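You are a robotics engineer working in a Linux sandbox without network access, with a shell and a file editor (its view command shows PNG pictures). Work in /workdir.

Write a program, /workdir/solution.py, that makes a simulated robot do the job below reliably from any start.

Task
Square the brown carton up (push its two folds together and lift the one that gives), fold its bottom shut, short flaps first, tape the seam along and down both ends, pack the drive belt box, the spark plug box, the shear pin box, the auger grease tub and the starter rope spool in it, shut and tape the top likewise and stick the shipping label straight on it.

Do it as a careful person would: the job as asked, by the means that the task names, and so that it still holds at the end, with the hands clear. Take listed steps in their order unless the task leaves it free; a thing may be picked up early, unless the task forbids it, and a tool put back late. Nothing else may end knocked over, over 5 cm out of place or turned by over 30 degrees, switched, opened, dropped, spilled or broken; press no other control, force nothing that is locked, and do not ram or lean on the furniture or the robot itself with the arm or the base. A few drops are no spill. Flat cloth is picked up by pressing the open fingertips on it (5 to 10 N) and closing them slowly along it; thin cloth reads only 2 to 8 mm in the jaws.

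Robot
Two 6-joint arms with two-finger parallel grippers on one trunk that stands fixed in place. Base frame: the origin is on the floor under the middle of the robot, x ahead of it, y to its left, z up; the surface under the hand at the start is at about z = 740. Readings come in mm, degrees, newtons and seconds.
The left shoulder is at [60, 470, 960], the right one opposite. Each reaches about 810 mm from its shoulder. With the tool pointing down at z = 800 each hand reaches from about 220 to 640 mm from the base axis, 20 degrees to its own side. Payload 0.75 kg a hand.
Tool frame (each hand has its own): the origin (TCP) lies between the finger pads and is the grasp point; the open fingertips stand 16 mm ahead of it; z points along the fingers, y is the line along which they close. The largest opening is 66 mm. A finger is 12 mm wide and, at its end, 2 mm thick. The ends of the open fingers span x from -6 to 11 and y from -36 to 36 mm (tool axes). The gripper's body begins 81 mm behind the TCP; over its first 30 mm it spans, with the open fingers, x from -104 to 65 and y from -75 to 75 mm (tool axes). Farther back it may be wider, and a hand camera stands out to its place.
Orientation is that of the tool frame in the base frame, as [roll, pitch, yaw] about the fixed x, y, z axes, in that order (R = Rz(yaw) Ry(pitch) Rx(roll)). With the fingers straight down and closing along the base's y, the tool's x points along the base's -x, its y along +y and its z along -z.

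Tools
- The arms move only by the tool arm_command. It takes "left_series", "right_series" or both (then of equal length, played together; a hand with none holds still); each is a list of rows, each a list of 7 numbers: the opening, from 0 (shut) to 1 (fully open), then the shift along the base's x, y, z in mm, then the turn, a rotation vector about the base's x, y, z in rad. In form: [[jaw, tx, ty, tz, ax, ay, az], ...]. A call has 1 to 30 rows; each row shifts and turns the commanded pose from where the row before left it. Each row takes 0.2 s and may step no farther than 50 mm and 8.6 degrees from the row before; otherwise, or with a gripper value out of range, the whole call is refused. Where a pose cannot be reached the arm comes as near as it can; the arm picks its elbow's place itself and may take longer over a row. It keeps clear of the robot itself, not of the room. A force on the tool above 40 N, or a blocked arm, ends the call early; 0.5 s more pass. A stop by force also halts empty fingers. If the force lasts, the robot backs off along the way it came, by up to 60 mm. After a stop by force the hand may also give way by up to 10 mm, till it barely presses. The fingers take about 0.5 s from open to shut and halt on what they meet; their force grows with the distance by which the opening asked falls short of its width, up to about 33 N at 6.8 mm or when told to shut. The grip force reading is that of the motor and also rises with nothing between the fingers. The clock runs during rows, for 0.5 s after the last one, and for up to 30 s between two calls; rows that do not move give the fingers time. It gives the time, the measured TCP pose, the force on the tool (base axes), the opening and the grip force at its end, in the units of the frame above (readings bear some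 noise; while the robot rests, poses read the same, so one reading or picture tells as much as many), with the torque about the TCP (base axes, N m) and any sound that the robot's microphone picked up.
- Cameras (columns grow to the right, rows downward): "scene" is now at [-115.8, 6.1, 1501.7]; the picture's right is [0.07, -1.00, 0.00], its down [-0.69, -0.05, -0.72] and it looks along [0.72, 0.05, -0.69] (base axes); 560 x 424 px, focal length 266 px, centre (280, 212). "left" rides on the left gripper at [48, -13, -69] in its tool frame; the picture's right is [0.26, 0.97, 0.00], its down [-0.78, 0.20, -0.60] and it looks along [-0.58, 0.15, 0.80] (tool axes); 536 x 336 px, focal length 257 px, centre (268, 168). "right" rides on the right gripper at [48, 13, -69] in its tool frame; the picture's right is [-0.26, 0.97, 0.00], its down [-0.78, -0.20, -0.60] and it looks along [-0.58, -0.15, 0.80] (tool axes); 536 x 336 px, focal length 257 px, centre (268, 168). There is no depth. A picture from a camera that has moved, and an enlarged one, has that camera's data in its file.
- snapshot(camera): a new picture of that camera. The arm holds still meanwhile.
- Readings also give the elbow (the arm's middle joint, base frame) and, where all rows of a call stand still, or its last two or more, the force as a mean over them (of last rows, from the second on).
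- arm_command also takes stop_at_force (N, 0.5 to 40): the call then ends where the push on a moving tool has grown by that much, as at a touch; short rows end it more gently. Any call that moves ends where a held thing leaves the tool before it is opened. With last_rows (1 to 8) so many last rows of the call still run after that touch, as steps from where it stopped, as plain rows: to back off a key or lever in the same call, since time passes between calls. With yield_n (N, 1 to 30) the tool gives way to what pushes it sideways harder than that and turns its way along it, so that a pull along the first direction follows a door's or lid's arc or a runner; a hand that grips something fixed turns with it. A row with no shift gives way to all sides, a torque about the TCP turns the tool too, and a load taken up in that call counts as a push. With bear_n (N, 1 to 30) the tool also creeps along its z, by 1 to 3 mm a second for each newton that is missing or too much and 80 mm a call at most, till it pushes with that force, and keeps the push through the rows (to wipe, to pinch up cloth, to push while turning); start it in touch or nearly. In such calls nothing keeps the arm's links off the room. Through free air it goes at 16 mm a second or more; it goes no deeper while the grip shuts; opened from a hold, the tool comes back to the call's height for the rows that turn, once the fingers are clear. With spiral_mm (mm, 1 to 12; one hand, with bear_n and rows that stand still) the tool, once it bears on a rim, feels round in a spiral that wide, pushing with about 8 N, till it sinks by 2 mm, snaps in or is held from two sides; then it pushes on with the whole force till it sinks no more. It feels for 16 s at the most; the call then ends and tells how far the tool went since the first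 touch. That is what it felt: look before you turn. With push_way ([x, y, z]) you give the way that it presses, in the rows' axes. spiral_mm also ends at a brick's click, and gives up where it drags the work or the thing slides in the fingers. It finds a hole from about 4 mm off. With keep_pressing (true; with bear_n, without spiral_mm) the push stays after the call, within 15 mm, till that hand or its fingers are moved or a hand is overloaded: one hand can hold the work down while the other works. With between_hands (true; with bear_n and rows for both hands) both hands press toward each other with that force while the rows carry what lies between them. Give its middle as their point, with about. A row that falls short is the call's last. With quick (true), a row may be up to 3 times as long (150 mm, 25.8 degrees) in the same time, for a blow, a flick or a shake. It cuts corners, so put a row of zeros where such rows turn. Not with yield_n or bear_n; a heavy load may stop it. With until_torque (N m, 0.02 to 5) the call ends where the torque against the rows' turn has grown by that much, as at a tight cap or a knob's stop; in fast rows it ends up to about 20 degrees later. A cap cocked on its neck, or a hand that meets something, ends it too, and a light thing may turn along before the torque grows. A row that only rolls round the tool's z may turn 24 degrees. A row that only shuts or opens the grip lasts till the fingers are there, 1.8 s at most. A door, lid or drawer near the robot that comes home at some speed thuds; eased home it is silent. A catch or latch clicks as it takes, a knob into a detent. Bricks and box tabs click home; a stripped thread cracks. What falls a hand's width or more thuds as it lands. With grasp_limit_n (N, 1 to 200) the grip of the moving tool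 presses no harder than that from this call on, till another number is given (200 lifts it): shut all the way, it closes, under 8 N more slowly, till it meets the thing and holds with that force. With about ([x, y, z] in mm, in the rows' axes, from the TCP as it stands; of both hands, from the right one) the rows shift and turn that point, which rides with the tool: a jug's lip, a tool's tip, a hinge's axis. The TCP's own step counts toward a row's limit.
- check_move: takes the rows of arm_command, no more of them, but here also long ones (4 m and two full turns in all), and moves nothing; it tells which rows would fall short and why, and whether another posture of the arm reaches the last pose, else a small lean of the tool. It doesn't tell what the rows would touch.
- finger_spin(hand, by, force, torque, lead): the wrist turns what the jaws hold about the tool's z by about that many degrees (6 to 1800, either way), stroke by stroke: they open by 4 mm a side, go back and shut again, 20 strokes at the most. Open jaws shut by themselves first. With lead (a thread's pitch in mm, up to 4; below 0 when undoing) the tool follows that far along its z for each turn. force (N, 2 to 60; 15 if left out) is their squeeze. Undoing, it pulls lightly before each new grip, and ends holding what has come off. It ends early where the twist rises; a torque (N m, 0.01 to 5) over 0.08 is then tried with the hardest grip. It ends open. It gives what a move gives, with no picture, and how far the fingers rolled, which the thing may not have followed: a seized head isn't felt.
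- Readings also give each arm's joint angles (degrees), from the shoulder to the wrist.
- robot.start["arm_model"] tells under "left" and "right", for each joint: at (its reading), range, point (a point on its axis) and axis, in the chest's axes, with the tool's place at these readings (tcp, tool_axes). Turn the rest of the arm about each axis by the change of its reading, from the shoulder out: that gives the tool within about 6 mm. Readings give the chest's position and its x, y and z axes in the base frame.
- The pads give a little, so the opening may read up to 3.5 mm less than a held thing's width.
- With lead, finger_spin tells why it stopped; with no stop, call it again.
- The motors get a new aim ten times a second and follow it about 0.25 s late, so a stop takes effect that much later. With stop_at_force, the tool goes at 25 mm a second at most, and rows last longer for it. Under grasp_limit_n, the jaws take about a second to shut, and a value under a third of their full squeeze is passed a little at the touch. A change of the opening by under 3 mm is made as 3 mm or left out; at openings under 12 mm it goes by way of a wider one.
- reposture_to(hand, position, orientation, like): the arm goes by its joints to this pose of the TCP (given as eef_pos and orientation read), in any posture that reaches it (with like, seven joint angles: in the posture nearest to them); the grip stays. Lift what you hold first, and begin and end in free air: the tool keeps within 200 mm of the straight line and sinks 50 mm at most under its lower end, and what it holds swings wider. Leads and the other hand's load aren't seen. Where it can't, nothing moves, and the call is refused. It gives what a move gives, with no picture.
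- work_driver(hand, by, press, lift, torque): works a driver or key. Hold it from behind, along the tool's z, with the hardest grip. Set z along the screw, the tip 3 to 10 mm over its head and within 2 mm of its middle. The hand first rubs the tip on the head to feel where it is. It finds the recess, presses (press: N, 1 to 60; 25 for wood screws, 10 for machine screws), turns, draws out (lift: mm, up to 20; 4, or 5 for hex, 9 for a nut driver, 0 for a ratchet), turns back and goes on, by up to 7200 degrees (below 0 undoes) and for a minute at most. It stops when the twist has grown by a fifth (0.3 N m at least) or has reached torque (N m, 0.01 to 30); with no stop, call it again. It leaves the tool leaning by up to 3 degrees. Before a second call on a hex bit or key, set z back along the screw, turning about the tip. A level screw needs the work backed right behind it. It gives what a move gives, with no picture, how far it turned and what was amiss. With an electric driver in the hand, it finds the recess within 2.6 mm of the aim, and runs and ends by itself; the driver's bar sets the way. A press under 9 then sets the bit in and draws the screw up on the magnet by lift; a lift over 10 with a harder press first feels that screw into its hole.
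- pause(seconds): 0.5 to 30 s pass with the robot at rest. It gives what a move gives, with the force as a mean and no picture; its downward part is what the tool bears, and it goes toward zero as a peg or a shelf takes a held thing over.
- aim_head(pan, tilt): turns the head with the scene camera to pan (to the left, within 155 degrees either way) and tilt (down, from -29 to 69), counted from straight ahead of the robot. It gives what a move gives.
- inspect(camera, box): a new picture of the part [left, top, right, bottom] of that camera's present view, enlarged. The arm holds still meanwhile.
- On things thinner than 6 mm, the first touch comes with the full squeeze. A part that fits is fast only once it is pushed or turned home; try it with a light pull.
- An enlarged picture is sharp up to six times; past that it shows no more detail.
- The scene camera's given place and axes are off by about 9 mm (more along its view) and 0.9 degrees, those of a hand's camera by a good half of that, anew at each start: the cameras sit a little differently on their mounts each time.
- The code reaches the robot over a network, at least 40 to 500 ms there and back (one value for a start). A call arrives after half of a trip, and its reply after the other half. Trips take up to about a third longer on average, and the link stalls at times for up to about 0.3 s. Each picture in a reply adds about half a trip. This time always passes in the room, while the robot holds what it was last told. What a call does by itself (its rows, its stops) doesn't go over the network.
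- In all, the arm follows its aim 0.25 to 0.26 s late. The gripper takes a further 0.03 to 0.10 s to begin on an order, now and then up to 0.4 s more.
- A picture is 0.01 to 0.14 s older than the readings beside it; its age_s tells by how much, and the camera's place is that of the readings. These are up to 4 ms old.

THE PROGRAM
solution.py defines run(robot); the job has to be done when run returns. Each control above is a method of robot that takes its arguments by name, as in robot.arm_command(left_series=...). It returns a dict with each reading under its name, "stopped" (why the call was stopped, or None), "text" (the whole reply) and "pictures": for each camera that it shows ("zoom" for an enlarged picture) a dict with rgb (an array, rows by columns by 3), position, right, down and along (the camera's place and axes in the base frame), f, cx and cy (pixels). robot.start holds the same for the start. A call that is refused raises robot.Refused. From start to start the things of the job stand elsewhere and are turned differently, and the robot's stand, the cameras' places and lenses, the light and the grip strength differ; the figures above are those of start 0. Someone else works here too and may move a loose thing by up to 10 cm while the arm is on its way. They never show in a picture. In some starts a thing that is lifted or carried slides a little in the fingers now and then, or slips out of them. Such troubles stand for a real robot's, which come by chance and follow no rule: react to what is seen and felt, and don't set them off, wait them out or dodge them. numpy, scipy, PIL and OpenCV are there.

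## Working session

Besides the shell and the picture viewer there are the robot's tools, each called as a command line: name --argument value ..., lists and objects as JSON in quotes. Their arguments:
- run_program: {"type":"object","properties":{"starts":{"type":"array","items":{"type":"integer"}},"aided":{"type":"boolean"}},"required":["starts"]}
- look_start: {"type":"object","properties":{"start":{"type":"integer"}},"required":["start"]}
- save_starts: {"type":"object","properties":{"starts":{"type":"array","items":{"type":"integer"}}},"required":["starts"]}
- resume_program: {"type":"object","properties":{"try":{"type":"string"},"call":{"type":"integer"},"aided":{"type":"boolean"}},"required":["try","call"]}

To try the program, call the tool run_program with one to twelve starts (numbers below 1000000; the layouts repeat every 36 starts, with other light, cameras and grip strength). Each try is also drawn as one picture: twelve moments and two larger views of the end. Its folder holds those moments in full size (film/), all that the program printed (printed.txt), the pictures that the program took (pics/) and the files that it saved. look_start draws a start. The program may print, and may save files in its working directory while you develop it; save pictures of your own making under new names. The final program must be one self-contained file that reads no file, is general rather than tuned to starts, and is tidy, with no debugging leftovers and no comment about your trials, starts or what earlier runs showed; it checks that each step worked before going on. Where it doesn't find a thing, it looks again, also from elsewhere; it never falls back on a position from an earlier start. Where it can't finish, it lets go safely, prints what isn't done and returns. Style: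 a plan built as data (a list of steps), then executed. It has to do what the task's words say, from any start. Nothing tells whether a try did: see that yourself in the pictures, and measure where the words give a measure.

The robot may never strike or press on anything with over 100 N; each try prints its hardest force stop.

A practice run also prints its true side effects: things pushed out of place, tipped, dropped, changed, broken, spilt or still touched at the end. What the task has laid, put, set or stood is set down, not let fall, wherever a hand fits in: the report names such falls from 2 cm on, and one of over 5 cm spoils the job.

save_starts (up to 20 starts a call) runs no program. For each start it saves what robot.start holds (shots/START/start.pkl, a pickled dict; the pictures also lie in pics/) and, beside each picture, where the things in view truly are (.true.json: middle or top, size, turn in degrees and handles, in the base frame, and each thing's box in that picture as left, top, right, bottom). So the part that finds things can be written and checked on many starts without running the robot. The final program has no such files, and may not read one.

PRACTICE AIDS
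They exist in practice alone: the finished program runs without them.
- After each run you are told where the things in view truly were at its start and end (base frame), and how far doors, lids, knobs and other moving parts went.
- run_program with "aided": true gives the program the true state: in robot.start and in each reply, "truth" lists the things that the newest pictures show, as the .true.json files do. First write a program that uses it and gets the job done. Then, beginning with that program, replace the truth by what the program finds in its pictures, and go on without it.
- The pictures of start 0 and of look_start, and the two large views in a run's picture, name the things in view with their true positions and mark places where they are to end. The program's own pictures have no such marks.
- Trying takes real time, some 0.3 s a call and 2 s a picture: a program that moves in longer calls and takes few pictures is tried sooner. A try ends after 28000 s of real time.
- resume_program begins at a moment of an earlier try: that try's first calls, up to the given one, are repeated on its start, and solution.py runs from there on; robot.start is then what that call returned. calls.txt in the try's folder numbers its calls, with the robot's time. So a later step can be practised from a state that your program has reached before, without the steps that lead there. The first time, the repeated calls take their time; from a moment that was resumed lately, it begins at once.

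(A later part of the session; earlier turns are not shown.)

```bash
cd /workdir; cat s2/g_job.py
```

```text
# ---------------------------------------------------------------- the job

# Places (x, y, heading) where both arms can do their part.
FLAT_PLACE = (370, 45, 90)
FOLDING_PLACE = (348, -25, 136)
PACKING_PLACE = (345, 8, 136)
START_PLACE = (346, 102, 125)  # for the tape's start
FINISH_PLACE = (392, -62, 155)  # for the tape's finish
LABELLING_PLACE = (358, 20, 124)
TURNING_PLACE = (395, 70, 92)  # of the diagonal about which the carton is turned over

END = HALF[0] + ROLLER  # the roller's middle when it bears on an end wall
TOP = ROLLER + BOARD / 2
ON_HANDLE = tip_pose(vec(-196.5, 33.5, -16), axes(-Z, -Y))
HANDLE_END = vec(-266, 33.5, 0)  # held there, the gun can hang straight down

# The roller's strokes: its middle (x, z) over the seam, how far the handle leans back, and its push (N) ahead and down.
STROKES = {
    'start': [(-END - 40, 20, 50, 0, 0), (-END - 15, -32, 57, 0, 0), (-END, -32, 57, 11, 0), (-END, -18, 57, 11, 0),
              (-END, 2, 57, 11, 0), (-END + 3, 30, 50, 0, 0), (-97, 34, 36, 0, 0), (-100, TOP, 32, 2, 9),
              (-50, TOP, 22, 2, 9), (-4, TOP, 15, 2, 9), (-30, 50, 20, 0, 0), (-70, 90, 35, 0, 0)],
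    'finish': [(-50, 70, 0, 0, 0), (-50, TOP + 5, 0, 0, 0), (-45, TOP, 0, 2, 9), (20, TOP, -5, 2, 9), (60, TOP, -20, 2, 9),
               (105, TOP, -34, 2, 9), (108, 36, -36, 0, 0), (END + 18, 30, -48, 0, 0), (END + 14, -6, -58, 0, 0),
               (END, -6, -58, -16, 0), (END, -24, -58, -19, 0), (END, -43, -58, -19, 0), (END + 20, -35, -50, 0, 0),
               (END + 25, 0, -35, 0, 0), (END + 25, 50, -25, 0, 0), (END - 10, 90, -20, 0, 0)]}
LABEL_PLACES = [level(0, y, 3, yaw) for y in (-30, 30) for yaw in (180, 0)]
PINCH = -42 * X  # where the fingertips hold the label
LABEL_TILTS = (20, 27, 14, 34)  # by which they bend its end up


def on_flap(carton, side, key, face, sway, edgewise):
    """Shut fingertips on a flap's outer (1) or inner (-1) face; the key is (flap angle, way from its crease, lean)."""
    angle, reach, lean = key
    along, out, _ = carton.wall(side).R.T
    point = carton.flap(side, angle) @ vec(0, face * (6 if edgewise else 3), reach)
    return tip_pose(point, turn(out, sway) @ axes(leaning(-out, lean), -along if edgewise else out))


def on_corner(carton, corner, depth, gap, lean):
    """Open fingers astride one of the carton's upright edges, each on one wall."""
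    out = carton.rim.R @ unit([*corner, 0])
    point = carton.rim @ vec(*(HALF * corner + [corner[1] * SHORT / 2 * cos(carton.shear), 0]), -depth)
    return tip_pose(point + out * (gap - OPENING / 2), axes(leaning(-out, lean), np.cross(Z, out)))


def from_above(path, height):
    return [path[0].shifted(height * Z), *path, path[-1].shifted(height * Z)]


def both_rolls(cost, path):
    return [(cost, path), (cost, [pose.rolled() for pose in path])]


def roomy(ways):
    return [way for way in ways if way.margin > 5]


class Job(Eyes):
    """The steps of the job, and the checks that tell whether they are done."""

    def __init__(self, robot):
        super().__init__(robot)
        self.done = set()
        self.label = None  # where it sticks, in the frame of the carton's rim

    # -------------------------------------------- getting there and back

    def approach(self, choice, openings=None, watched=None):
        """Brings the hands to the starts of their ways, makes sure that the work is still there, and gives the paths."""
        self.rig.travel({hand: way.postures[0] for hand, way in choice.items()}, self.obstacles(), openings)
        self.rig.settle({hand: way.path[0] for hand, way in choice.items()}, 3)
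        if watched:
            self.check_place(watched, next(iter(choice)))
        return {hand: way.path for hand, way in choice.items()}

    def approach_to(self, thing, variants, openings, touched=None, enough=12.0):
        """Chooses how the hands will work on a thing, and approaches it."""
        openings = openings if isinstance(openings, dict) else dict.fromkeys(HANDS, openings)
        touched = thing.blocks() if touched is None else touched
        choice = self.rig.choose(variants, self.obstacles(thing), touched, openings, enough)
        return self.approach(choice, openings, thing)

    def move_through(self, paths, part, **how):
        self.rig.move({hand: path[part] for hand, path in paths.items()}, **how)

    def stand_back_and_look(self, expected):
        self.carton = expected
        self.park()
        self.find_carton()

    def draw_back(self, hand):
        self.rig.arms[hand].aim = None
        if np.abs(self.rig.joints(hand) - HOME).max() > 5:
            pose = self.rig.pose(hand)
            with suppress(Stuck):
                self.rig.move({hand: [pose.backed(15).shifted(10 * Z), pose.backed(45).shifted(45 * Z)]})

    def recover(self):
        """Draws the hands back from a step that went wrong, frees them of the gun and looks at everything anew."""
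        if self.holds_gun() and self.rig.width('right') < 10:
            self.gun.grip = None
            self.rig.arms['right'].unload()
        pinching = {hand: 30 for hand, arm in self.rig.arms.items()
                    if arm.opening < 1 < self.rig.width(hand) and not len(arm.held)}
        if pinching:
            self.rig.grip(pinching)
        for hand in sorted(HANDS, reverse=True):
            self.draw_back(hand)
        self.park()
        if self.carton:
            self.find_carton()
            self.let_go()
            self.find_things()

    def let_go(self):
        """Puts the gun back, if it is in the hand, and takes the hands clear."""
        if self.holds_gun():
            self.put_gun_back()
        self.park()

    def calibrate(self):
        self.rig.travel(dict.fromkeys(HANDS, HOME), UNSEEN)
        self.cameras.calibrate()
        self.done.add('calibrated')

    def is_calibrated(self):
        return 'calibrated' in self.done

    def knows_the_bench(self):
        return all(thing.pose for thing in (self.gun, self.feeder, *self.goods))

    # -------------------------------------------- the goods

    def pick_ways(self, hand, good, grip):
        """Ways to take a good with a grip; a box that is met a little askew comes into line as the jaws shut."""
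        if good.is_round:
            stances = [(0, yaw, 0) for yaw in range(0, 360, 20)]
        else:
            stances = [(0.4 * abs(skew) + 0.025 * sway ** 2, yaw + skew, sway)
                       for yaw in (0, 180) for skew in (0, -12, 12, -24, 24) for sway in (0, -12, 12, -22, 22)]
        options = []
        for cost, yaw, sway in stances:
            swayed = Pose(max(0, OPENING / 2 * abs(sin(sway)) - 9) * Z, turn(X, sway))
            down = level(*good.pose.p, good.pose.yaw + yaw) @ swayed @ grip
            options.append((cost, [down.backed(30).shifted(45 * Z), down.backed(35), down, down.shifted(55 * Z)]))
        return self.rig.ways(hand, options, self.obstacles(good), good.blocks(), self.opening_for(good), 10)

    @staticmethod
    def opening_for(good):
        return min(OPENING, good.size[1] + 30)

    @staticmethod
    def grip_on(good, lean):
        return tip_pose(vec(5 * sin(lean), 0, 9 + 6 * abs(sin(lean)) - good.size[2] / 2), axes(leaning(X, lean), Y))

    def plan_transfer(self, hand, good, targets, leans, into=None):
        """The best grip, way to pick and way to put, for taking a good to one of some (cost, pose) targets."""
        best = np.inf, None
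        blocks, touched, rise = self.obstacles(good, into), into.blocks() if into else [], 185 if into else 60
        for lean in leans:
            grip = self.grip_on(good, lean)
            picks = self.pick_ways(hand, good, grip)
            if not picks or picks[0].score + 0.1 * abs(lean) - 10 > best[0]:
                continue
            options = [(cost, [(target @ grip).shifted(rise * Z), target @ grip]) for cost, target in targets]
            puts = self.rig.ways(hand, options, blocks, touched, good.size[1] + 10, 10)
            if puts and picks[0].score + puts[0].score + 0.1 * abs(lean) < best[0]:
                best = picks[0].score + puts[0].score + 0.1 * abs(lean), (grip, picks[0], puts[0])
        return best[1]

    def transfer(self, hand, good, grip, pick, put):
        """Takes a good from one place to another; if it cannot be set down there, it goes back to where it lay."""
        rig, arm = self.rig, self.rig.arms[hand]
        _, near, down, lifted = self.approach({hand: pick}, {hand: self.opening_for(good)}, good)[hand]
        rig.move({hand: near})
        rig.settle({hand: near})
        rig.move({hand: down}, step=12)
        rig.settle({hand: down}, 3.5)
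        if rig.is_borne(hand):
            raise Stuck(f'the fingers have come down on the {good.name}')
        rig.grip({hand: 0})
        if not any(-7 < rig.width(hand) - side < 9 for side in good.size[1:]):
            rig.grip({hand: self.opening_for(good)})
            raise Stuck(f'the jaws have missed the {good.name}')
        good.pose, arm.held = None, np.c_[grip.inv() @ good.outline(), np.full(len(good.outline()), 2)]
        try:
            rig.move({hand: lifted}, step=15)
            self.set_down(hand, good, grip, put)
        except Stuck:
            if len(arm.held):
                self.draw_back(hand)
                self.set_down(hand, good, grip, pick._replace(path=[lifted, down], postures=pick.postures[::-1]))
            raise

    def set_down(self, hand, good, grip, way):
        """Lowers a good until it stands, on another one if that is in its place."""
        rig, arm = self.rig, self.rig.arms[hand]
        above, down = self.approach({hand: way})[hand]
        rig.settle({hand: above}, 1.5)
        if rig.width(hand) < min(good.size) - 9:
            arm.unload()
            raise Stuck(f'the {good.name} has slipped out')
        for height, step in ((34, 15), (22, 6), (11, 6), (0, 6)):
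            rig.move({hand: down.shifted(height * Z)}, step=step, rest=not height)
            if rig.is_borne(hand, 15):
                break
        rig.grip({hand: min(OPENING, good.size[1] + 10)})
        good.pose = down.shifted(height * Z) @ grip.inv()
        arm.unload()
        rig.move({hand: above}, step=15)

    def is_at_hand(self, good):
        """Whether a good lies clear of the work on the carton, where the left hand can take it for packing."""
        return good.packed or ((good.pose @ good.outline())[:, 1].min() > 315
                               and all(self.pick_ways('left', good, self.grip_on(good, lean)) for lean in (-21, 0)))

    def goods_are_at_hand(self):
        return all(good.pose and self.is_at_hand(good) for good in self.goods)

    def spots_for(self, good, hand, spots, z):
        """Poses for a good on free spots, lying along the arm's reach, with costs that favour room around it."""
        others, targets = self.obstacles(good, self.carton), []
        for x, y, cost in spots:
            pose = level(x, y, z + good.size[2] / 2 + 1, azimuth(vec(x, y, 0) - SHOULDER[hand]))
            room = min(block.distance(pose @ good.outline()).min() for block in others)
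            if room > 20 and self.cameras.bench.distance(pose.p) < -15:
                targets += [(cost + 0.4 * max(0, 50 - room), stance) for stance in (pose, pose.rolled())]
        return sorted(targets, key=lambda target: target[0])[:16]

    def put_a_good_aside(self):
        """Moves one good to the left of the bench; one that is too far off goes first onto the flat carton."""
        if not self.knows_the_bench():
            self.find_things()
        waiting = [good for good in self.goods if not self.is_at_hand(good)]
        aside = [(x, y, 0.04 * (545 - y) + 0.02 * abs(x - 430))
                 for x, y in grid(range(290, 600, 15), (360, 385, 430, 455, 480, 520, 545))]
        halfway = [(x, y, 0.03 * abs(y - 40)) for x, y in grid(range(280, 440, 25), range(-50, 100, 25))
                   if self.carton.blocks()[0].distance(vec(x, y, TABLE + 5) + 50 * grid((-1, 1), (-1, 1), [0])).max() < 0]
        moves = [('left', good, aside, TABLE) for good in sorted(waiting, key=lambda good: -good.pose.p[1])]
        moves += [('right', good, halfway, FLAT_TOP) for good in waiting if good.pose.p[0] > 470]
        for hand, good, spots, z in moves:
            targets = self.spots_for(good, hand, spots, z)
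            plan = self.plan_transfer(hand, good, targets, (0, -20, 20, -35, 35, -50, 50, -62, 62))
            if plan:
                self.transfer(hand, good, *plan)
                self.park(hand)
                return self.find_things()
        if waiting:
            good = waiting[0]
            self.drag_clear(good, good.pose @ (good.size[2] / 2 * Z), vec(400, 400, TABLE) - good.pose.p, 30)
            self.find_things()

    def drag_clear(self, thing, top, liked, distance):
        """Presses shut fingertips on the top of a thing that the jaws cannot get at, and draws it into the open.

        Of the free directions, it favours those near the liked one.
        """
        others, outline, options = self.obstacles(thing), thing.pose @ thing.outline(), []
        for way in map(heading, range(0, 360, 30)):
            room = [min(block.distance(outline + far * way).min() for block in others) for far in range(0, distance + 1, 10)]
            for lean in (15, 35, 55) if min(room) > min(5, room[0] - 2) else ():
                path = [tip_pose(top + far * way, axes(leaning(-way, lean), way)) for far in (-4, distance - 4)]
                cost = 0.1 * lean - min(room[-1], 30) - distance / 4 * way @ unit(liked)
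                options += both_rolls(cost, from_above(path, 45))
        choice = self.rig.choose([{hand: options} for hand in HANDS], others, thing.blocks(), dict.fromkeys(HANDS, 0))
        (hand, path), = self.approach(choice, dict.fromkeys(HANDS, 0), thing in self.goods and thing).items()
        self.rig.move({hand: path[1]}, step=10)
        self.rig.press({hand: -6 * Z})
        self.rig.move({hand: path[2]}, step=5, push={hand: -6 * Z})
        self.rig.move({hand: path[3]}, step=10)
        self.park(hand)

    def is_packed(self, index):
        return self.goods[index].packed

    def pack(self, index):
        good, rim = self.goods[index], self.carton.rim
        self.find(good)
        if good.packed:
            return
        x, y = good.slot
        sway = 16 * np.sign(y)
        low = Pose(0 * Z, turn(X, sway)) @ good.outline()
        slot = rim @ Pose([x, y, FLOOR + 2 - low[:, 2].min() - rim.p[2]], turn(X, sway))
        leans = 0, -8, 8, -15, 15, -21, 21, -27, 27
        plan = self.plan_transfer('left', good, [(0, slot), (0, slot.rolled())], leans, self.carton)
        if plan is None:
            raise Stuck(f'there is no way to pack the {good.name}')
        self.transfer('left', good, *plan)
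        self.stand_back_and_look(self.carton)
        good.packed = self.shows_in_carton(good)

    # -------------------------------------------- setting the carton up

    def is_at(self, place, within=12):
< truncated lines 298-614 >
...   try:
            rig.move({'right': path}, step=15, rest=2)
        finally:
            rig.limit_grip('right', 200)

    def take_gun(self):
        """The gun swings in the jaws until the end of its handle bears on the palm."""
        rig = self.rig
        self.find(self.gun)
        ways = self.gun_ways()
        if not ways:
            raise Stuck('the tape gun cannot be taken as it lies')
        path = self.approach({'right': ways[0]}, {'right': 50}, self.gun)['right']
        self.grip_handle(path[1], 21)
        self.gun.taken_at, self.gun.grip = self.gun.taken_at or path[1], GUN_GRIP
        self.lift_handle(path[2:], GUN_GRIP)
        rig.move({'right': path[-1].shifted(80 * Z)})
        self.park('right')
        self.find_gun_in_hand()

    def put_gun_back(self):
        if not self.holds_gun():
            self.take_gun()
        rig, arm, grip = self.rig, self.rig.arms['right'], self.gun.taken_at
        arc = self.drooping(grip, (55, 40, 30, 20, 10, 0))
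        rig.travel({'right': inverse('right', arc[0].shifted(80 * Z), 1)}, self.obstacles())
        rig.move({'right': arc[:4]}, step=15)
        arm.load = 2.0
        rig.move({'right': arc[4:]}, step=10)
        rig.grip({'right': 50})
        self.gun.pose, self.gun.grip = grip @ ON_HANDLE.inv(), None
        arm.unload()
        rig.move({'right': grip.shifted(110 * Z)})
        self.park('right')
        self.find(self.gun)
        if all(grip.gap(self.gun.pose @ ON_HANDLE) < vec(35, 15)):
            self.gun.taken_at = None

    def gun_is_ready(self):
        return self.holds_gun() or self.gun_is_back() or bool(self.gun.pose and roomy(self.gun_ways()))

    def right_gun(self):
        """Brings a fallen gun one move nearer to being taken again; without room for that, draws it into the open."""
        gun = self.gun
        self.find(gun)
        on_edge = abs(gun.pose.R[2, 2]) < 0.5
        if not (self.gun_is_ready() or (self.tip_gun_over() if on_edge else self.lay_gun_down())):
            inward = vec(380, -520, TABLE) - gun.pose @ HANDLE_END
            self.drag_clear(gun, gun.pose @ ROLL + (54 if on_edge else 25) * Z, inward, 60)
        self.park('right')
        self.find(gun)

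    def room_for_gun(self, pose):
        points = pose @ self.gun.outline()
        return min(-self.cameras.field.distance(points).max(), *(b.distance(points).min() for b in self.obstacles(self.gun)))

    def tip_gun_over(self):
        """Rolls a gun that stands on edge past its balance, onto its side plate if it can; tells whether there is a way."""
        rig, pose, options = self.rig, self.gun.pose, []
        for side, x in grid((-1, 1), (-215, -250)):
            way, point = side * pose.R[:, 2], pose @ vec(x, 33.5, 0)
            axis, edge = np.cross(Z, way), vec(*point[:2], TABLE) + 20 * way
            room = min(20, self.room_for_gun(pose.turned(axis, 90, edge)))
            for lean, slant in grid((0, -15, 15, -30, 30), (-20, 0, -35)):
                grip = Pose(point, turn(axis, slant) @ axes(leaning(axis, lean), way))
                rolled = grip.turned(axis, 50, edge)
                path = [grip.backed(75), grip, grip.turned(axis, 25, edge), rolled, rolled.backed(45)]
                options += both_rolls(4 * side - room + 0.1 * (abs(lean) - x), [*path, path[-1].shifted(70 * Z)])
        ways = roomy(rig.ways('right', options, self.obstacles(self.gun), self.gun.blocks(), 60, 15))
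        if ways:
            path = self.approach({'right': ways[0]}, {'right': 60})['right']
            self.grip_handle(path[1], 31)
            rig.move({'right': path[2:4]}, step=8)
            rig.grip({'right': 60})
            rig.move({'right': path[4:]}, step=12)
        return bool(ways)

    @staticmethod
    def swinging(pose, closing, leans, far):
        """The tool's way from over the end of a lying gun's handle down to it, and up until the gun hangs by it.

        The tool's lean goes from one angle to another; the head stays in its place if far is 1, and is dragged otherwise.
        """
        ahead, path = heading(pose.yaw), []
        for angle, up in ((0, 70), *((angle, 0) for angle in range(0, 85, 12)), (84, 80)):
            swing = far * (278 * (1 - cos(angle)) + 29 * sin(angle)) * ahead + (278 * sin(angle) + 29 * (cos(angle) - 1)) * Z
            R = axes(leaning(ahead, np.interp(angle, (0, 60), leans)), closing * pose.R[:, 1])
            path.append(Pose(pose @ HANDLE_END + swing + up * Z, R))
        return path

    def plan_laying_down(self):
        """The best ways to lift the gun until it hangs and to lay it down near its place, and how the jaws close on it."""
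        gun, plans = self.gun, []
        end, home = gun.pose @ HANDLE_END, gun.taken_at @ ON_HANDLE.inv()
        places = [home.shifted(vec(x, y, 2)).turned(Z, yaw, home @ HANDLE_END + vec(x, y, 0))
                  for x, y, yaw in grid((0, 40, 80), (0, -50, 50, -100, 100), (0, -25, 25))]
        places = [place for place in places if min(self.room_for_gun(place @ Pose(x * X)) for x in (0, 40)) > 20]
        for closing in (1, -1):
            lifts = [(0.1 * abs(lean) + 0.1 * abs(last) + 0.3 * abs(skew),
                      self.swinging(gun.pose.turned(Z, skew, end), closing, (lean, last), far))
                     for lean, last, skew, far in grid((0, -25, 25, -45, 45), (0, -20, 20), (0, -18, 18), (1, 0.6, 0.2))]
            lays = [(0.03 * sum(home.gap(place)), self.swinging(place, closing, (0, 30), 1.15)) for place in places]
            ways = [roomy(self.rig.ways('right', options, self.obstacles(gun), gun.blocks(), 56, enough))
                    for options, enough in ((lifts, 12), (lays, 25))]
            plans += itertools.product(*ways, [closing])
        return min(plans, key=lambda plan: plan[0].score + plan[1].score, default=None)

    def lay_gun_down(self):
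        """Lifts the gun by the end of its handle and lays it on its side plate; tells whether there is a way."""
        rig, plan = self.rig, self.plan_laying_down()
        if plan:
            lift, lay, closing = plan
            self.grip_handle(self.approach({'right': lift}, {'right': 56})['right'][1], 21)
            try:
                self.lift_handle(lift.path[2:], Pose(HANDLE_END, axes(X, closing * Y)))
                rig.travel({'right': lay.postures[-1]}, self.obstacles())
                rig.move({'right': lay.path[-2:3:-1]}, step=15)
                rig.arms['right'].load = 2.0
                rig.move({'right': lay.path[3:0:-1]}, step=10)
            finally:
                rig.grip({'right': 56})
                rig.arms['right'].unload()
            rig.move({'right': lay.path[0]})
        return bool(plan)

    def rolling(self, x, z, lean):
        """The tool's pose for the roller's middle at (x, z) over the seam; the handle leans back by so much."""
        gun = Pose([x, -2, z], np.column_stack([-Z, -X, Y]) @ turn(Z, -lean))
        return self.carton.rim @ gun @ self.gun.grip

    def roll(self, poses, stroke):
        """Takes the gun through a stroke, steering its roller back where a push bends it off.

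        Gives the number of rips heard before the roller bears on the top: tape is drawn off only once its end has taken.
        """
        rig, grip, along = self.rig, self.gun.grip, self.carton.rim.R[:, 0]
        drift, rips, rig.sounds = 0 * Z, [], ''
        for gun, (*_, ahead, down) in zip(poses, stroke):
            if down:
                rips.append(rig.sounds.count('rip'))
            if not ahead:
                rig.move({'right': gun @ grip}, step=12)
                drift = 0 * Z
                continue
            rig.move({'right': gun.shifted(-drift) @ grip}, step=5, push={'right': ahead * along - down * Z}, rest=1)
            normal, miss = Z if down else along, (rig.pose('right') @ grip.inv()).p - gun.p
            drift = drift + 0.6 * (miss - normal * (miss @ normal))
        return rips[0]

    def is_taped(self, part):
        return part in self.carton.taped

    def tape(self, part):
        """The left hand holds the carton down while the right rolls on the tape's start or its finish."""
        if not self.holds_gun():
            self.take_gun()
        self.find_gun_in_hand()
        rig, carton, rim, stroke = self.rig, self.carton, self.carton.rim, STROKES[part]
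        if part == 'start':
            holds = [(0.2 * abs(lean - 30), [rim @ tip_pose(vec(45, 0, z), axes(leaning(-X, lean), Y)) for z in (85, 3)])
                     for lean in (30, 20, 40)]
        else:
            holds = [(0.1 * abs(lean - 50), [(rim @ tip_pose(vec(-30, -55, z), R)).backed(back)
                                             for z, back in ((45, 50), (20, 0), (4, 0))])
                     for lean in (50, 38, 62) for way in (145, 125, 105, 90)
                     for R in [axes(leaning(heading(way), lean), heading(way + 90))]]
        rolls = [(0.5 * abs(more), [self.rolling(x, z, lean + more) for x, z, lean, *_ in stroke])
                 for more in (0, -4, 4, -8, 8)]
        openings = {'left': OPENING if part == 'start' else 0, 'right': 0}
        choice = rig.choose([{'left': [option for hold in holds for option in both_rolls(*hold)], 'right': rolls}],
                            self.obstacles(carton), carton.panels(without=range(4)), openings, 10)
        hold = self.approach({'left': choice['left']}, openings, carton)['left']
        rig.move({'left': hold[1:]}, step=10)
        rig.bear_down('left', 25 if part == 'start' else 28)
        carton.flaps[:] = 90
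        strokes = [pose @ self.gun.grip.inv() for pose in self.approach({'right': choice['right']})['right']]
        self.find_gun_in_hand()
        rips_on_wall = self.roll(strokes, stroke)
        self.park('right')
        rig.move({'left': hold[-2::-1]}, step=15)
        self.stand_back_and_look(carton)
        if not self.tape_lies(part) or part == 'start' and rips_on_wall < 2:
            raise Stuck('the tape has not taken all along')
        self.carton.taped.append(part)
        self.carton.flaps[:] = 90

    # -------------------------------------------- the label

    def laying(self, grip):
        """Ways to set the hanging end of a label on the top, let the rest down after it and draw the fingers out."""
        def hinged(tool, angle, back=0, up=0):
            return tool.shifted(vec(99 * (1 - cos(angle)) - back, 0, 99 * sin(angle) + up))

        keys = [(36, 0, 40), (36,), (25,), (14,), (4,), (4, 0, 5), (4, 30, 5), (4, 60, 50)]
        return [(0.3 * abs(tilt - 20), [self.carton.rim @ place @ hinged(grip.turned(Y, tilt, PINCH), *key) for key in keys])
                for place in LABEL_PLACES for tilt in LABEL_TILTS]

    def peeling(self):
        """Ways to peel the label off, with the fingers askew or rolled, that let it be laid where the carton stands."""
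        options, blocks, panels = [], self.obstacles(self.carton), self.carton.blocks()
        for skew, roll in itertools.product((0, -12, 12, -24, 24), (0, 180)):
            grip = tip_pose(PINCH, axes(heading(skew), Z)).rolled(roll)
            lays = self.rig.ways('right', self.laying(grip), blocks, panels, 0, 12)
            for tilt in LABEL_TILTS if lays and lays[0].margin > 5 else ():
                path = [self.feeder.pose @ grip.turned(Y, tilt, PINCH).shifted(vec(x, 0, z))
                        for x, z in ((-43, 50), (-38, 3), (0, 0), (-3, 15), (-18, 110))]
                options.append((0.3 * abs(tilt - 20) + 0.3 * abs(skew) + lays[0].score, path))
        return options

    def can_be_labelled(self, *place):
        ways = self.rig.ways('right', self.peeling(), self.obstacles(self.feeder), self.feeder.blocks(), 24, 12)
        return bool(ways) and ways[0].score < -10 or self.is_at(*place)

    def holds_label(self):
        return self.feeder.grip is not None

    def take_label(self):
        """Pinches the end that stands out from the feeder, and peels the label off."""
        rig = self.rig
        self.find(self.feeder)
        path = self.approach_to(self.feeder, [{'right': self.peeling()}], 24)['right']
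        rig.move({'right': path[1]}, step=15)
        rig.settle({'right': path[1]})
        rig.move({'right': path[2]}, step=8)
        rig.grip({'right': 0})
        rig.move({'right': path[3]}, step=5)
        rig.move({'right': path[4]}, step=10)
        if self.label_waits('right'):
            raise Stuck('the jaws have missed the label')
        grip = self.feeder.pose.inv() @ path[2]
        self.feeder.grip = grip.turned(Y, -np.degrees(np.arctan(grip.R[0, 1] / grip.R[2, 1])), PINCH)
        rig.arms['right'].held = placed(self.feeder.grip.inv(), grid([40], (-35, 0, 35), (-50, 0), [8]))

    def show_label(self):
        """Lets the label hang straight down before the scene camera, to see how it sits in the jaws."""
        grip, options = self.feeder.grip, []
        for x, y in grid((300, 340, 380), (-240, -280, -200)):
            facing = heading(azimuth(self.cameras.scene.place.p - vec(x, y, 0)))
            hanging = Pose([x, y, TABLE + 150], np.column_stack([-Z, np.cross(Z, facing), facing]))
            options.append((0.02 * abs(x - 300) + 0.02 * abs(y + 240), [hanging @ grip]))
        self.approach(self.rig.choose([{'right': options}], self.obstacles(), [], {'right': 0}))
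        self.find_label_in_hand()

    def label_is_on(self):
        return self.label is not None

    def lay_label(self):
        rig = self.rig
        self.show_label()
        path = self.approach_to(self.carton, [{'right': self.laying(self.feeder.grip)}], 0)['right']
        rig.move({'right': path[1:5]}, step=6)
        rig.arms['right'].unload()
        rig.move({'right': path[5]}, jaws={'right': 12}, rest=4)
        rig.move({'right': path[6]}, step=5)
        rig.move({'right': path[7]}, step=10)
        self.stand_back_and_look(self.carton)
        self.label = self.find_label()

    def label_is_pressed(self):
        return 'label pressed' in self.done and abs(wrap(self.label.yaw, 180)) < 10

    def press_label(self):
        """Dabs the label down all over, from its middle outward."""
        label, dabs = self.carton.rim @ self.label, (0, 22, 44, -22, -44)
        points, options = [50 * Z, *(x * X for x in dabs), vec(dabs[-1], 0, 50)], []
        for lean in (0, -15, 15, -30, 30):
            options += both_rolls(0.2 * abs(lean), [label @ tip_pose(point, axes(leaning(X, lean), Y)) for point in points])
        (hand, path), = self.approach_to(self.carton, [{hand: options} for hand in HANDS], 44).items()
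        for pose in path[1:-1]:
            self.rig.move({hand: pose.shifted(8 * Z)}, step=15)
            self.rig.move({hand: pose}, step=4, push={hand: -9 * Z}, rest=3)
            self.rig.move({hand: pose.shifted(8 * Z)}, step=4)
        self.rig.move({hand: path[-1]})
        self.stand_back_and_look(self.carton)
        if self.find_label() is None:
            raise Stuck('the label has come off')
        self.done.add('label pressed')
```

```bash
cd /workdir; sed -n 296,618p s2/g_job.py
```

```text
    def is_at(self, place, within=12):
        x, y, yaw = place
        return length(self.carton.middle[:2] - [x, y]) < within and abs(wrap(self.carton.rim.yaw - yaw)) < within / 3

    def lies_to_hand(self):
        return not self.carton.is_flat or self.is_at(FLAT_PLACE, 20)

    def drag_flat_carton(self):
        """Both hands press on the flat carton and draw it to its place, or as far toward it as they can."""
        start = level(*self.carton.middle[:2], FLAT_TOP, self.carton.rim.yaw)
        goal = level(*FLAT_PLACE[:2], FLAT_TOP, FLAT_PLACE[2])
        others, outline = self.obstacles(self.carton)[1:], grid(np.linspace(-187, 187, 9), np.linspace(-127, 127, 7), [-5])
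        variants = []
        for share, lead in itertools.product((1, 0.6, 0.3), (1, 2.5, 0.4)):
            steps = [Pose(start.toward(goal, t ** (1 / lead) * share).p, start.toward(goal, t ** lead * share).R)
                     for t in np.linspace(0, 1, 6)]
            room = [min(block.distance(step @ outline).min() for block in others) for step in steps]
            if min(room) < min(8, room[0] - 2):
                continue
            variant = {hand: [] for hand in HANDS}
            for (hand, side), lean, closing in itertools.product(zip(HANDS, (1, -1)), (15, 30), (X, Y)):
                spot = steps[3].R.T @ vec(-25, 85 * side, 0)
                path = [tip_pose(step @ spot, axes(leaning(-side * Y, lean), closing)) for step in steps]
                variant[hand] += both_rolls(30 * (1 - share) + 0.1 * lean, from_above(path, 40))
            variants.append(variant)
        paths = self.approach_to(self.carton, variants, 0)
        down = dict.fromkeys(HANDS, -12 * Z)
        self.move_through(paths, 1, step=10)
        self.rig.press(down)
        self.move_through(paths, slice(2, -1), step=8, push=down)
        self.move_through(paths, -1, step=10)
        end = paths['left'][-2].p + paths['right'][-2].p - paths['left'][1].p - paths['right'][1].p
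        turned = azimuth(paths['left'][-2].p - paths['right'][-2].p) - azimuth(paths['left'][1].p - paths['right'][1].p)
        middle = (paths['left'][1].p + paths['right'][1].p) / 2
        self.stand_back_and_look(self.carton.at(self.carton.rim.turned(Z, turned, middle).shifted(end / 2)))

    def is_squared(self):
        return 62 < self.carton.shear < 110

    def square_up(self):
        """The left hand backs one fold; the right pushes the other to it and lifts it past square, as card springs back."""
        rig, u, shear = self.rig, self.carton.rim.R[:, 0], self.carton.shear
        backed_fold = vec(*self.carton.middle[:2], TABLE) + (LONG + SHORT * cos(shear)) / 2 * u

        def backing(point, lean):
            return tip_pose(point, axes(leaning(-u, lean), u))

        def hooking(point, lean):
            R = axes(leaning(u, lean), u)
            return tip_pose(point + OPENING / 2 * R[:, 1], R)

        free_fold = backed_fold - (LONG + SHORT * cos(shear)) * u + SHORT * (sin(shear) - sin(2)) * Z
        beside = {'left': backing(backed_fold + 11 * u, 25), 'right': hooking(free_fold - 16 * u, 13)}
        above = (40 + SHORT * sin(shear)) * Z
        variant = {hand: [(0, [pose.shifted(above), pose])] for hand, pose in beside.items()}
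        self.approach_to(self.carton, [variant], {'left': 0, 'right': OPENING})
        rig.move(beside, step=12)
        rig.press(dict.fromkeys(HANDS, -4 * Z), 2)
        rig.move({'right': rig.pose('right').shifted(8 * Z)}, rest=2)
        rig.move({'right': rig.pose('right').shifted(22 * u)}, step=6, push={'left': -3 * Z - 8 * u, 'right': 8 * u})
        back, hook = rig.tip('left'), rig.pose('right') @ vec(0, -OPENING / 2, TIP)

        def slide(angle):
            return -np.interp(angle, [50, 86], [0, 100]) * u

        def lifted(angle):
            point = hook + SHORT * (u * (cos(shear) - cos(angle)) + Z * (sin(angle) - sin(shear))) + slide(angle)
            return hooking(point, np.interp(angle, [12, 90], [13, 25]))

        for angle, force in ((6, 14), (11, 24), (22, 10), (35, 7), (50, 5), (68, 5), (86, 5)):
            if angle > shear:
                diagonal = unit(u * (LONG + SHORT * cos(angle)) - Z * SHORT * sin(angle))
                rise, lean = np.interp(angle, [35, 86], [0, 10]), np.interp(angle, [35, 75], [25, 36])
                backer = backing(back + slide(angle) + rise * Z, lean)
                rig.move({'left': backer, 'right': lifted(angle)}, step=8, rest=4 * (force > 20),
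                         push={'left': -force * (diagonal @ u) * u, 'right': force * diagonal})
        rig.press({'right': 4 * u - 14 * Z}, 2)
        rig.move({'left': [rig.pose('left').shifted(70 * u + 30 * Z), rig.pose('left').shifted(130 * u + 170 * Z)]})
        for angle in (95, 105, 120, 135):
            rig.move({'right': lifted(angle)}, step=8, push={'right': 4 * u * (angle < 110) - 14 * Z})
        rig.wait(1)
        rig.move({'right': [lifted(angle) for angle in (120, 105, 90, 78)]}, step=12, push={'right': NO_FORCE})
        rig.move({'right': rig.pose('right').shifted(-20 * u + 50 * Z)})
        self.stand_back_and_look(Carton.lying(backed_fold + slide(86) - (LONG + SHORT * cos(85)) / 2 * u, azimuth(u), 85))

    def stands(self):
        return self.carton.stands

    def stand_up(self):
        """The right hand takes the upper bottom flap and tips the carton onto its open top flaps."""
        rig, carton = self.rig, self.carton
        start = carton.pose
        u, _, out = start.R.T
        crease = carton.flap(3, carton.flaps[3])
        options = []
        for slant, half_turn in itertools.product((35, 25, 45), (180, 0)):
            grip = tip_pose(crease @ (56 * Z), axes(-out * cos(slant) + u * sin(slant), Z))
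            bent = grip.turned(u, 10, crease.p).turned(u, 10)
            goal = level(*FOLDING_PLACE[:2], ON_FLAPS - WALL / 2, FOLDING_PLACE[2] + half_turn)
            swing = wrap(goal.yaw - start.yaw)
            keys = (20, 0, 125, 0), (45, 0.1, 170, 0), (70, 0.45, 185, 0.4), (90, 1, 170, 1)
            stations = [Pose([*start.toward(goal, share).p[:2], TABLE + z], turn(Z, part * swing) @ turn(u, tilt) @ start.R)
                        for tilt, part, z, share in keys]
            carried = [station @ start.inv() @ grip for station in (*stations, goal)]
            path = [bent.backed(45).shifted(40 * Z), bent.backed(45), bent, *carried, carried[-1].backed(50)]
            options += both_rolls(0.2 * abs(slant - 35), path)
        path = self.approach_to(self.carton, [{'right': options}], 56, touched=[])['right']
        rig.move({'right': path[1]})
        rig.settle({'right': path[1]})
        rig.move({'right': path[2]}, step=15)
        rig.grip({'right': 0})
        if not 0.8 < rig.width('right') < 8:
            rig.grip({'right': 56})
            raise Stuck('the jaws have missed the flap')
        rig.move({'right': path[3:-2]}, step=20)
        rig.move({'right': path[-2]}, step=10, push={'right': -3 * Z})
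        rig.grip({'right': 40})
        rig.move({'right': path[-1]})
        self.stand_back_and_look(carton.at(level(*FOLDING_PLACE[:2], ON_FLAPS, FOLDING_PLACE[2])))

    def slide_to(self, place, _within):
        goal = level(*place[:2], self.carton.rim.p[2], place[2])
        if np.abs(self.carton.flaps[list(SHORT_SIDES)]).max() < 20:
            self.lead_by_flap(goal)
        else:
            self.push_by_corners(goal)

    def lead_by_flap(self, goal):
        """One hand pinches a standing short flap and leads the carton over the bench."""
        rig, carton = self.rig, self.carton
        variants = []
        for hand, side, share in itertools.product(HANDS, SHORT_SIDES, (1, 0.5)):
            flaps = [carton.at(carton.rim.toward(goal, t)).flap(side, carton.flaps[side]) for t in np.linspace(0, share, 7)]
            options = []
            for lean in (0, -20, 20):
                path = [flap @ tip_pose(45 * Z, axes(leaning(X, lean), Y)) for flap in flaps]
                options += both_rolls(30 * (1 - share) + 0.2 * abs(lean), from_above(path, 60))
            variants.append({hand: options})
        (hand, path), = self.approach_to(carton, variants, 50).items()
        rig.move({hand: path[1]}, step=15)
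        rig.grip({hand: 0})
        rig.move({hand: path[2:-1]}, step=15)
        rig.settle({hand: path[-2]})
        rig.grip({hand: 30})
        rig.move({hand: path[-1]})
        self.stand_back_and_look(carton.at(path[-2] @ path[1].inv() @ carton.rim))

    def push_by_corners(self, goal):
        """Both hands take two opposite corners between their fingers.

        With the gun in the right, the left pushes one corner alone, and turns farther, as the carton then lags behind.
        """
        carton, alone = self.carton, self.holds_gun()
        goal = goal.turned(Z, 0.25 * alone * wrap(goal.yaw - carton.rim.yaw))
        depth = 65 if carton.rim.p[2] > UPRIGHT + 30 else 45
        shift, spin = goal.p - carton.rim.p, np.radians(wrap(goal.yaw - carton.rim.yaw))
        variants = []
        for share, corner in itertools.product((1, 0.6), grid((-1, 1), (-1, 1))):
            steps = [carton.at(carton.rim.toward(goal, t)) for t in np.linspace(0, share, 5)]
            lever = steps[2].rim.R @ vec(*(HALF * corner), 0)
            wobble = alone * abs(np.cross(lever, shift)[2] - 105 ** 2 * spin) / (length(shift) + 1)
            if lever @ (shift if alone else -Y) > 0 or wobble > 70:
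                continue
            variants.append({hand: [option for lean in (45, 33, 22, 58) for option in both_rolls(
                25 * (1 - share) + 0.1 * abs(lean - 45) + 0.3 * wobble,
                [on_corner(carton, own, depth - 50, 55, lean), on_corner(carton, own, depth, 25, lean),
                 *(on_corner(step, own, depth, 0, lean) for step in steps),
                 on_corner(steps[-1], own, depth, 25, lean), on_corner(steps[-1], own, depth - 50, 55, lean)])]
                for hand, own in zip(HANDS, [corner] if alone else [corner, -corner])})
        paths = self.approach_to(carton, variants, OPENING, touched=[])
        self.move_through(paths, 1, step=20)
        self.rig.settle({hand: path[1] for hand, path in paths.items()})
        self.move_through(paths, slice(2, -2), step=10)
        self.move_through(paths, slice(-2, None), step=20)
        self.stand_back_and_look(carton.at(paths['left'][-3] @ paths['left'][2].inv() @ carton.rim))

    def is_upright(self):
        return self.carton.stands and self.carton.rim.p[2] < UPRIGHT + 15

    def turn_over(self):
        """Both hands clamp two opposite corners and roll the carton about the diagonal between them."""
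        rig, carton, depth = self.rig, self.carton, 82
        start = carton.rim @ level(0, 0, -depth, -azimuth(HALF))
        end = level(*TURNING_PLACE[:2], UPRIGHT - WALL + depth + 1, TURNING_PLACE[2])
        top = Pose([*end.p[:2], TABLE + 200], end.R)
        keys = [(start.shifted(70 * Z), 0, 40, 60), (start, 0, 40, 25), (start, 0, 40, 0),
                (start.shifted(40 * Z), 0, 40, 0), (top, 0, 30, 0), *((top, roll, 0, 0) for roll in range(0, 181, 30)),
                (end.shifted(40 * Z), 180, -28, 0), (end, 180, -28, 0),
                (end.shifted(15 * Z), 180, -28, 40), (end.shifted(120 * Z), 180, -28, 70)]
        signs = {'left': 1, 'right': -1}

        def clamp(hand, way, frame, roll, tilt, gap):
            out, tilt = signs[hand] * X, min(tilt, 22) if hand == 'left' else tilt
            point = signs[hand] * vec(length(HALF) - 31 + gap, 11.7, 0)
            grip = tip_pose(point, axes(leaning(-out, 90 - tilt), np.cross(out, Z)))
            return frame @ Pose(0 * Z, turn(X, way * roll)) @ grip

        variants = [{hand: [(0, [clamp(hand, way, *key) for key in keys])] for hand in HANDS} for way in (1, -1)]
        paths = self.approach_to(self.carton, variants, OPENING, touched=[])
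        self.move_through(paths, 1, step=20)
        rig.settle({hand: path[1] for hand, path in paths.items()})
        self.move_through(paths, 2, step=8)

        def carry(i, deeper, **how):
            inward = {hand: -signs[hand] * keys[i][0].R[:, 0] for hand in HANDS}
            goals = {h: paths[h][i].shifted(deeper * inward[h]) for h in HANDS}
            rig.move(goals, push={h: 12 * inward[h] for h in HANDS}, **how)
            return np.mean([(rig.pose(h).p - paths[h][i].p) @ inward[h] for h in HANDS])

        deeper = 0
        for _ in range(3):
            before, deeper = deeper, carry(2, deeper, rest=3)
            if deeper - before < 1.5:
                break
        if deeper > 16:
            raise Stuck('the hands find no hold on the corners')
        for i in range(3, len(keys) - 2):
            carry(i, deeper, step=14)
        self.move_through(paths, -2, step=8)
        self.move_through(paths, -1)
        turned = carton.at(end @ Pose(0 * Z, turn(X, 180)) @ start.inv() @ carton.rim).from_other_end()
        self.stand_back_and_look(turned.at(level(*turned.rim.p[:2], UPRIGHT, turned.rim.yaw)).facing_left())

    # -------------------------------------------- the flaps

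    def reach_for_flaps(self, sides, keys, face, edgewise):
        """Brings each hand to one of two opposite flaps, and gives their paths through the keys that lie ahead of them."""
        carton = self.carton
        carton.shear = 90
        first = face * min(face * carton.flaps[list(sides)])
        keys = [(first - face * 18, 108, keys[0][2]), (first - face * 18, 60, keys[0][2]),
                *itertools.dropwhile(lambda key: face * key[0] < face * first, keys)]
        variant = {hand: [option for sway in (0, -5, 5, -10, 10, -20, 20) for option in both_rolls(
            0.2 * abs(sway), [on_flap(carton, side, key, face, sway, edgewise) for key in keys])[:2 - edgewise]]
            for hand, side in zip(HANDS, sides)}
        return self.approach_to(carton, [variant], 0, carton.panels(without=sides)), [face * key[0] for key in keys]

    def bend_flaps(self, sides, keys, face, edgewise, hold, rest):
        """Leads two flaps through some keys and holds them at the farthest for some seconds, so that their creases set."""
        paths, angles = self.reach_for_flaps(sides, keys, face, edgewise)
        farthest = np.argmax(angles) + 1
        self.carton.flaps[list(sides)] = rest
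        self.move_through(paths, slice(1, farthest), step=12)
        self.rig.wait(hold)
        self.move_through(paths, slice(farthest, None), step=15)
        self.stand_back_and_look(self.carton)

    def long_flaps_are_spread(self):
        return self.carton.flaps[list(LONG_SIDES)].max() < -9

    def spread_long_flaps(self):
        """Makes room between them for the gripper."""
        keys = [(-10, 55, 25), (-25, 52, 25), (-45, 50, 25), (-20, 60, 25), (-10, 110, 25)]
        self.bend_flaps((3, 1), keys, -1, True, 3, -17)

    def short_flaps_are_in(self):
        return self.carton.flaps[list(SHORT_SIDES)].min() > 33

    def fold_short_flaps_in(self):
        """Between the long flaps, still standing, they wedge the walls square."""
        keys = [(0, 60, 15), (30, 58, 15), (60, 58, 15), (90, 52, 15), (100, 47, 15), (60, 55, 22), (15, 105, 22)]
        self.bend_flaps(SHORT_SIDES, keys, 1, False, 1, 50)

    def short_flaps_stay_down(self):
        return self.carton.flaps[list(SHORT_SIDES)].min() > 76

    def crease_short_flaps(self):
        """Bends them well past level, so that they stay down and the long flaps can pass over their edges."""
        keys = [(0, 60, 15), (35, 58, 15), (70, 55, 15), (100, 55, 15), (120, 55, 8), (135, 55, 3), (149, 55, 0),
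                (130, 50, 5), (90, 45, 15), (20, 100, 15)]
        self.bend_flaps(SHORT_SIDES, keys, 1, True, 9, 87)

    def long_flaps_are_folded(self):
        return self.carton.flaps[list(LONG_SIDES)].min() > 38

    def fold_long_flaps(self):
        keys = [(0, 55, 45), (15, 55, 45), (30, 55, 45), (45, 52, 45), (60, 50, 45), (75, 48, 42), (94, 48, 42),
                (40, 60, 45), (10, 110, 45)]
        self.bend_flaps((3, 1), keys, 1, False, 5, 53)

    # -------------------------------------------- the tape

    def holds_gun(self):
        return self.gun.grip is not None

    def gun_is_back(self):
        return self.gun.taken_at is None

    @staticmethod
    def drooping(grip, angles):
        """The tool's way while the gun's head rests on the bench and its handle swings in the jaws."""
        return [grip.shifted(190 * (grip.R[:, 0] * (1 - cos(angle)) + Z * sin(angle))) for angle in angles]

    def gun_ways(self):
        """Ways to take the gun as it lies."""
        options = []
        for skew in (0, -4, 4, -8, 8, -12, 12, -16, 16):
            grip = (self.gun.pose @ ON_HANDLE).turned(Z, skew)
            options.append((0.5 * abs(skew), [grip.shifted(80 * Z), grip, *self.drooping(grip, (10, 20, 30, 40, 50, 60))]))
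        return self.rig.ways('right', options, self.obstacles(self.gun), self.gun.blocks(), 50, 6)

    def grip_handle(self, pose, width):
        rig = self.rig
        rig.move({'right': pose}, step=15)
        rig.settle({'right': pose}, 1.5)
        if rig.is_borne('right', 17):
            raise Stuck('the fingers have come down on the tape gun')
        rig.grip({'right': 0})
        if abs(rig.width('right') - width) > 7:
            rig.grip({'right': 50})
            raise Stuck('the jaws have missed the handle')

    def lift_handle(self, path, grip):
        """Lifts the handle in an eased grip, so that it can swing to where it will hang, then grips it hard."""
        rig, arm = self.rig, self.rig.arms['right']
        self.gun.pose, arm.load, arm.held = None, 4.5, placed(grip.inv(), GUN_BALLS)
        rig.limit_grip('right', 12)
        try:
            rig.move({'right': path}, step=15, rest=2)
        finally:
            rig.limit_grip('right', 200)
```

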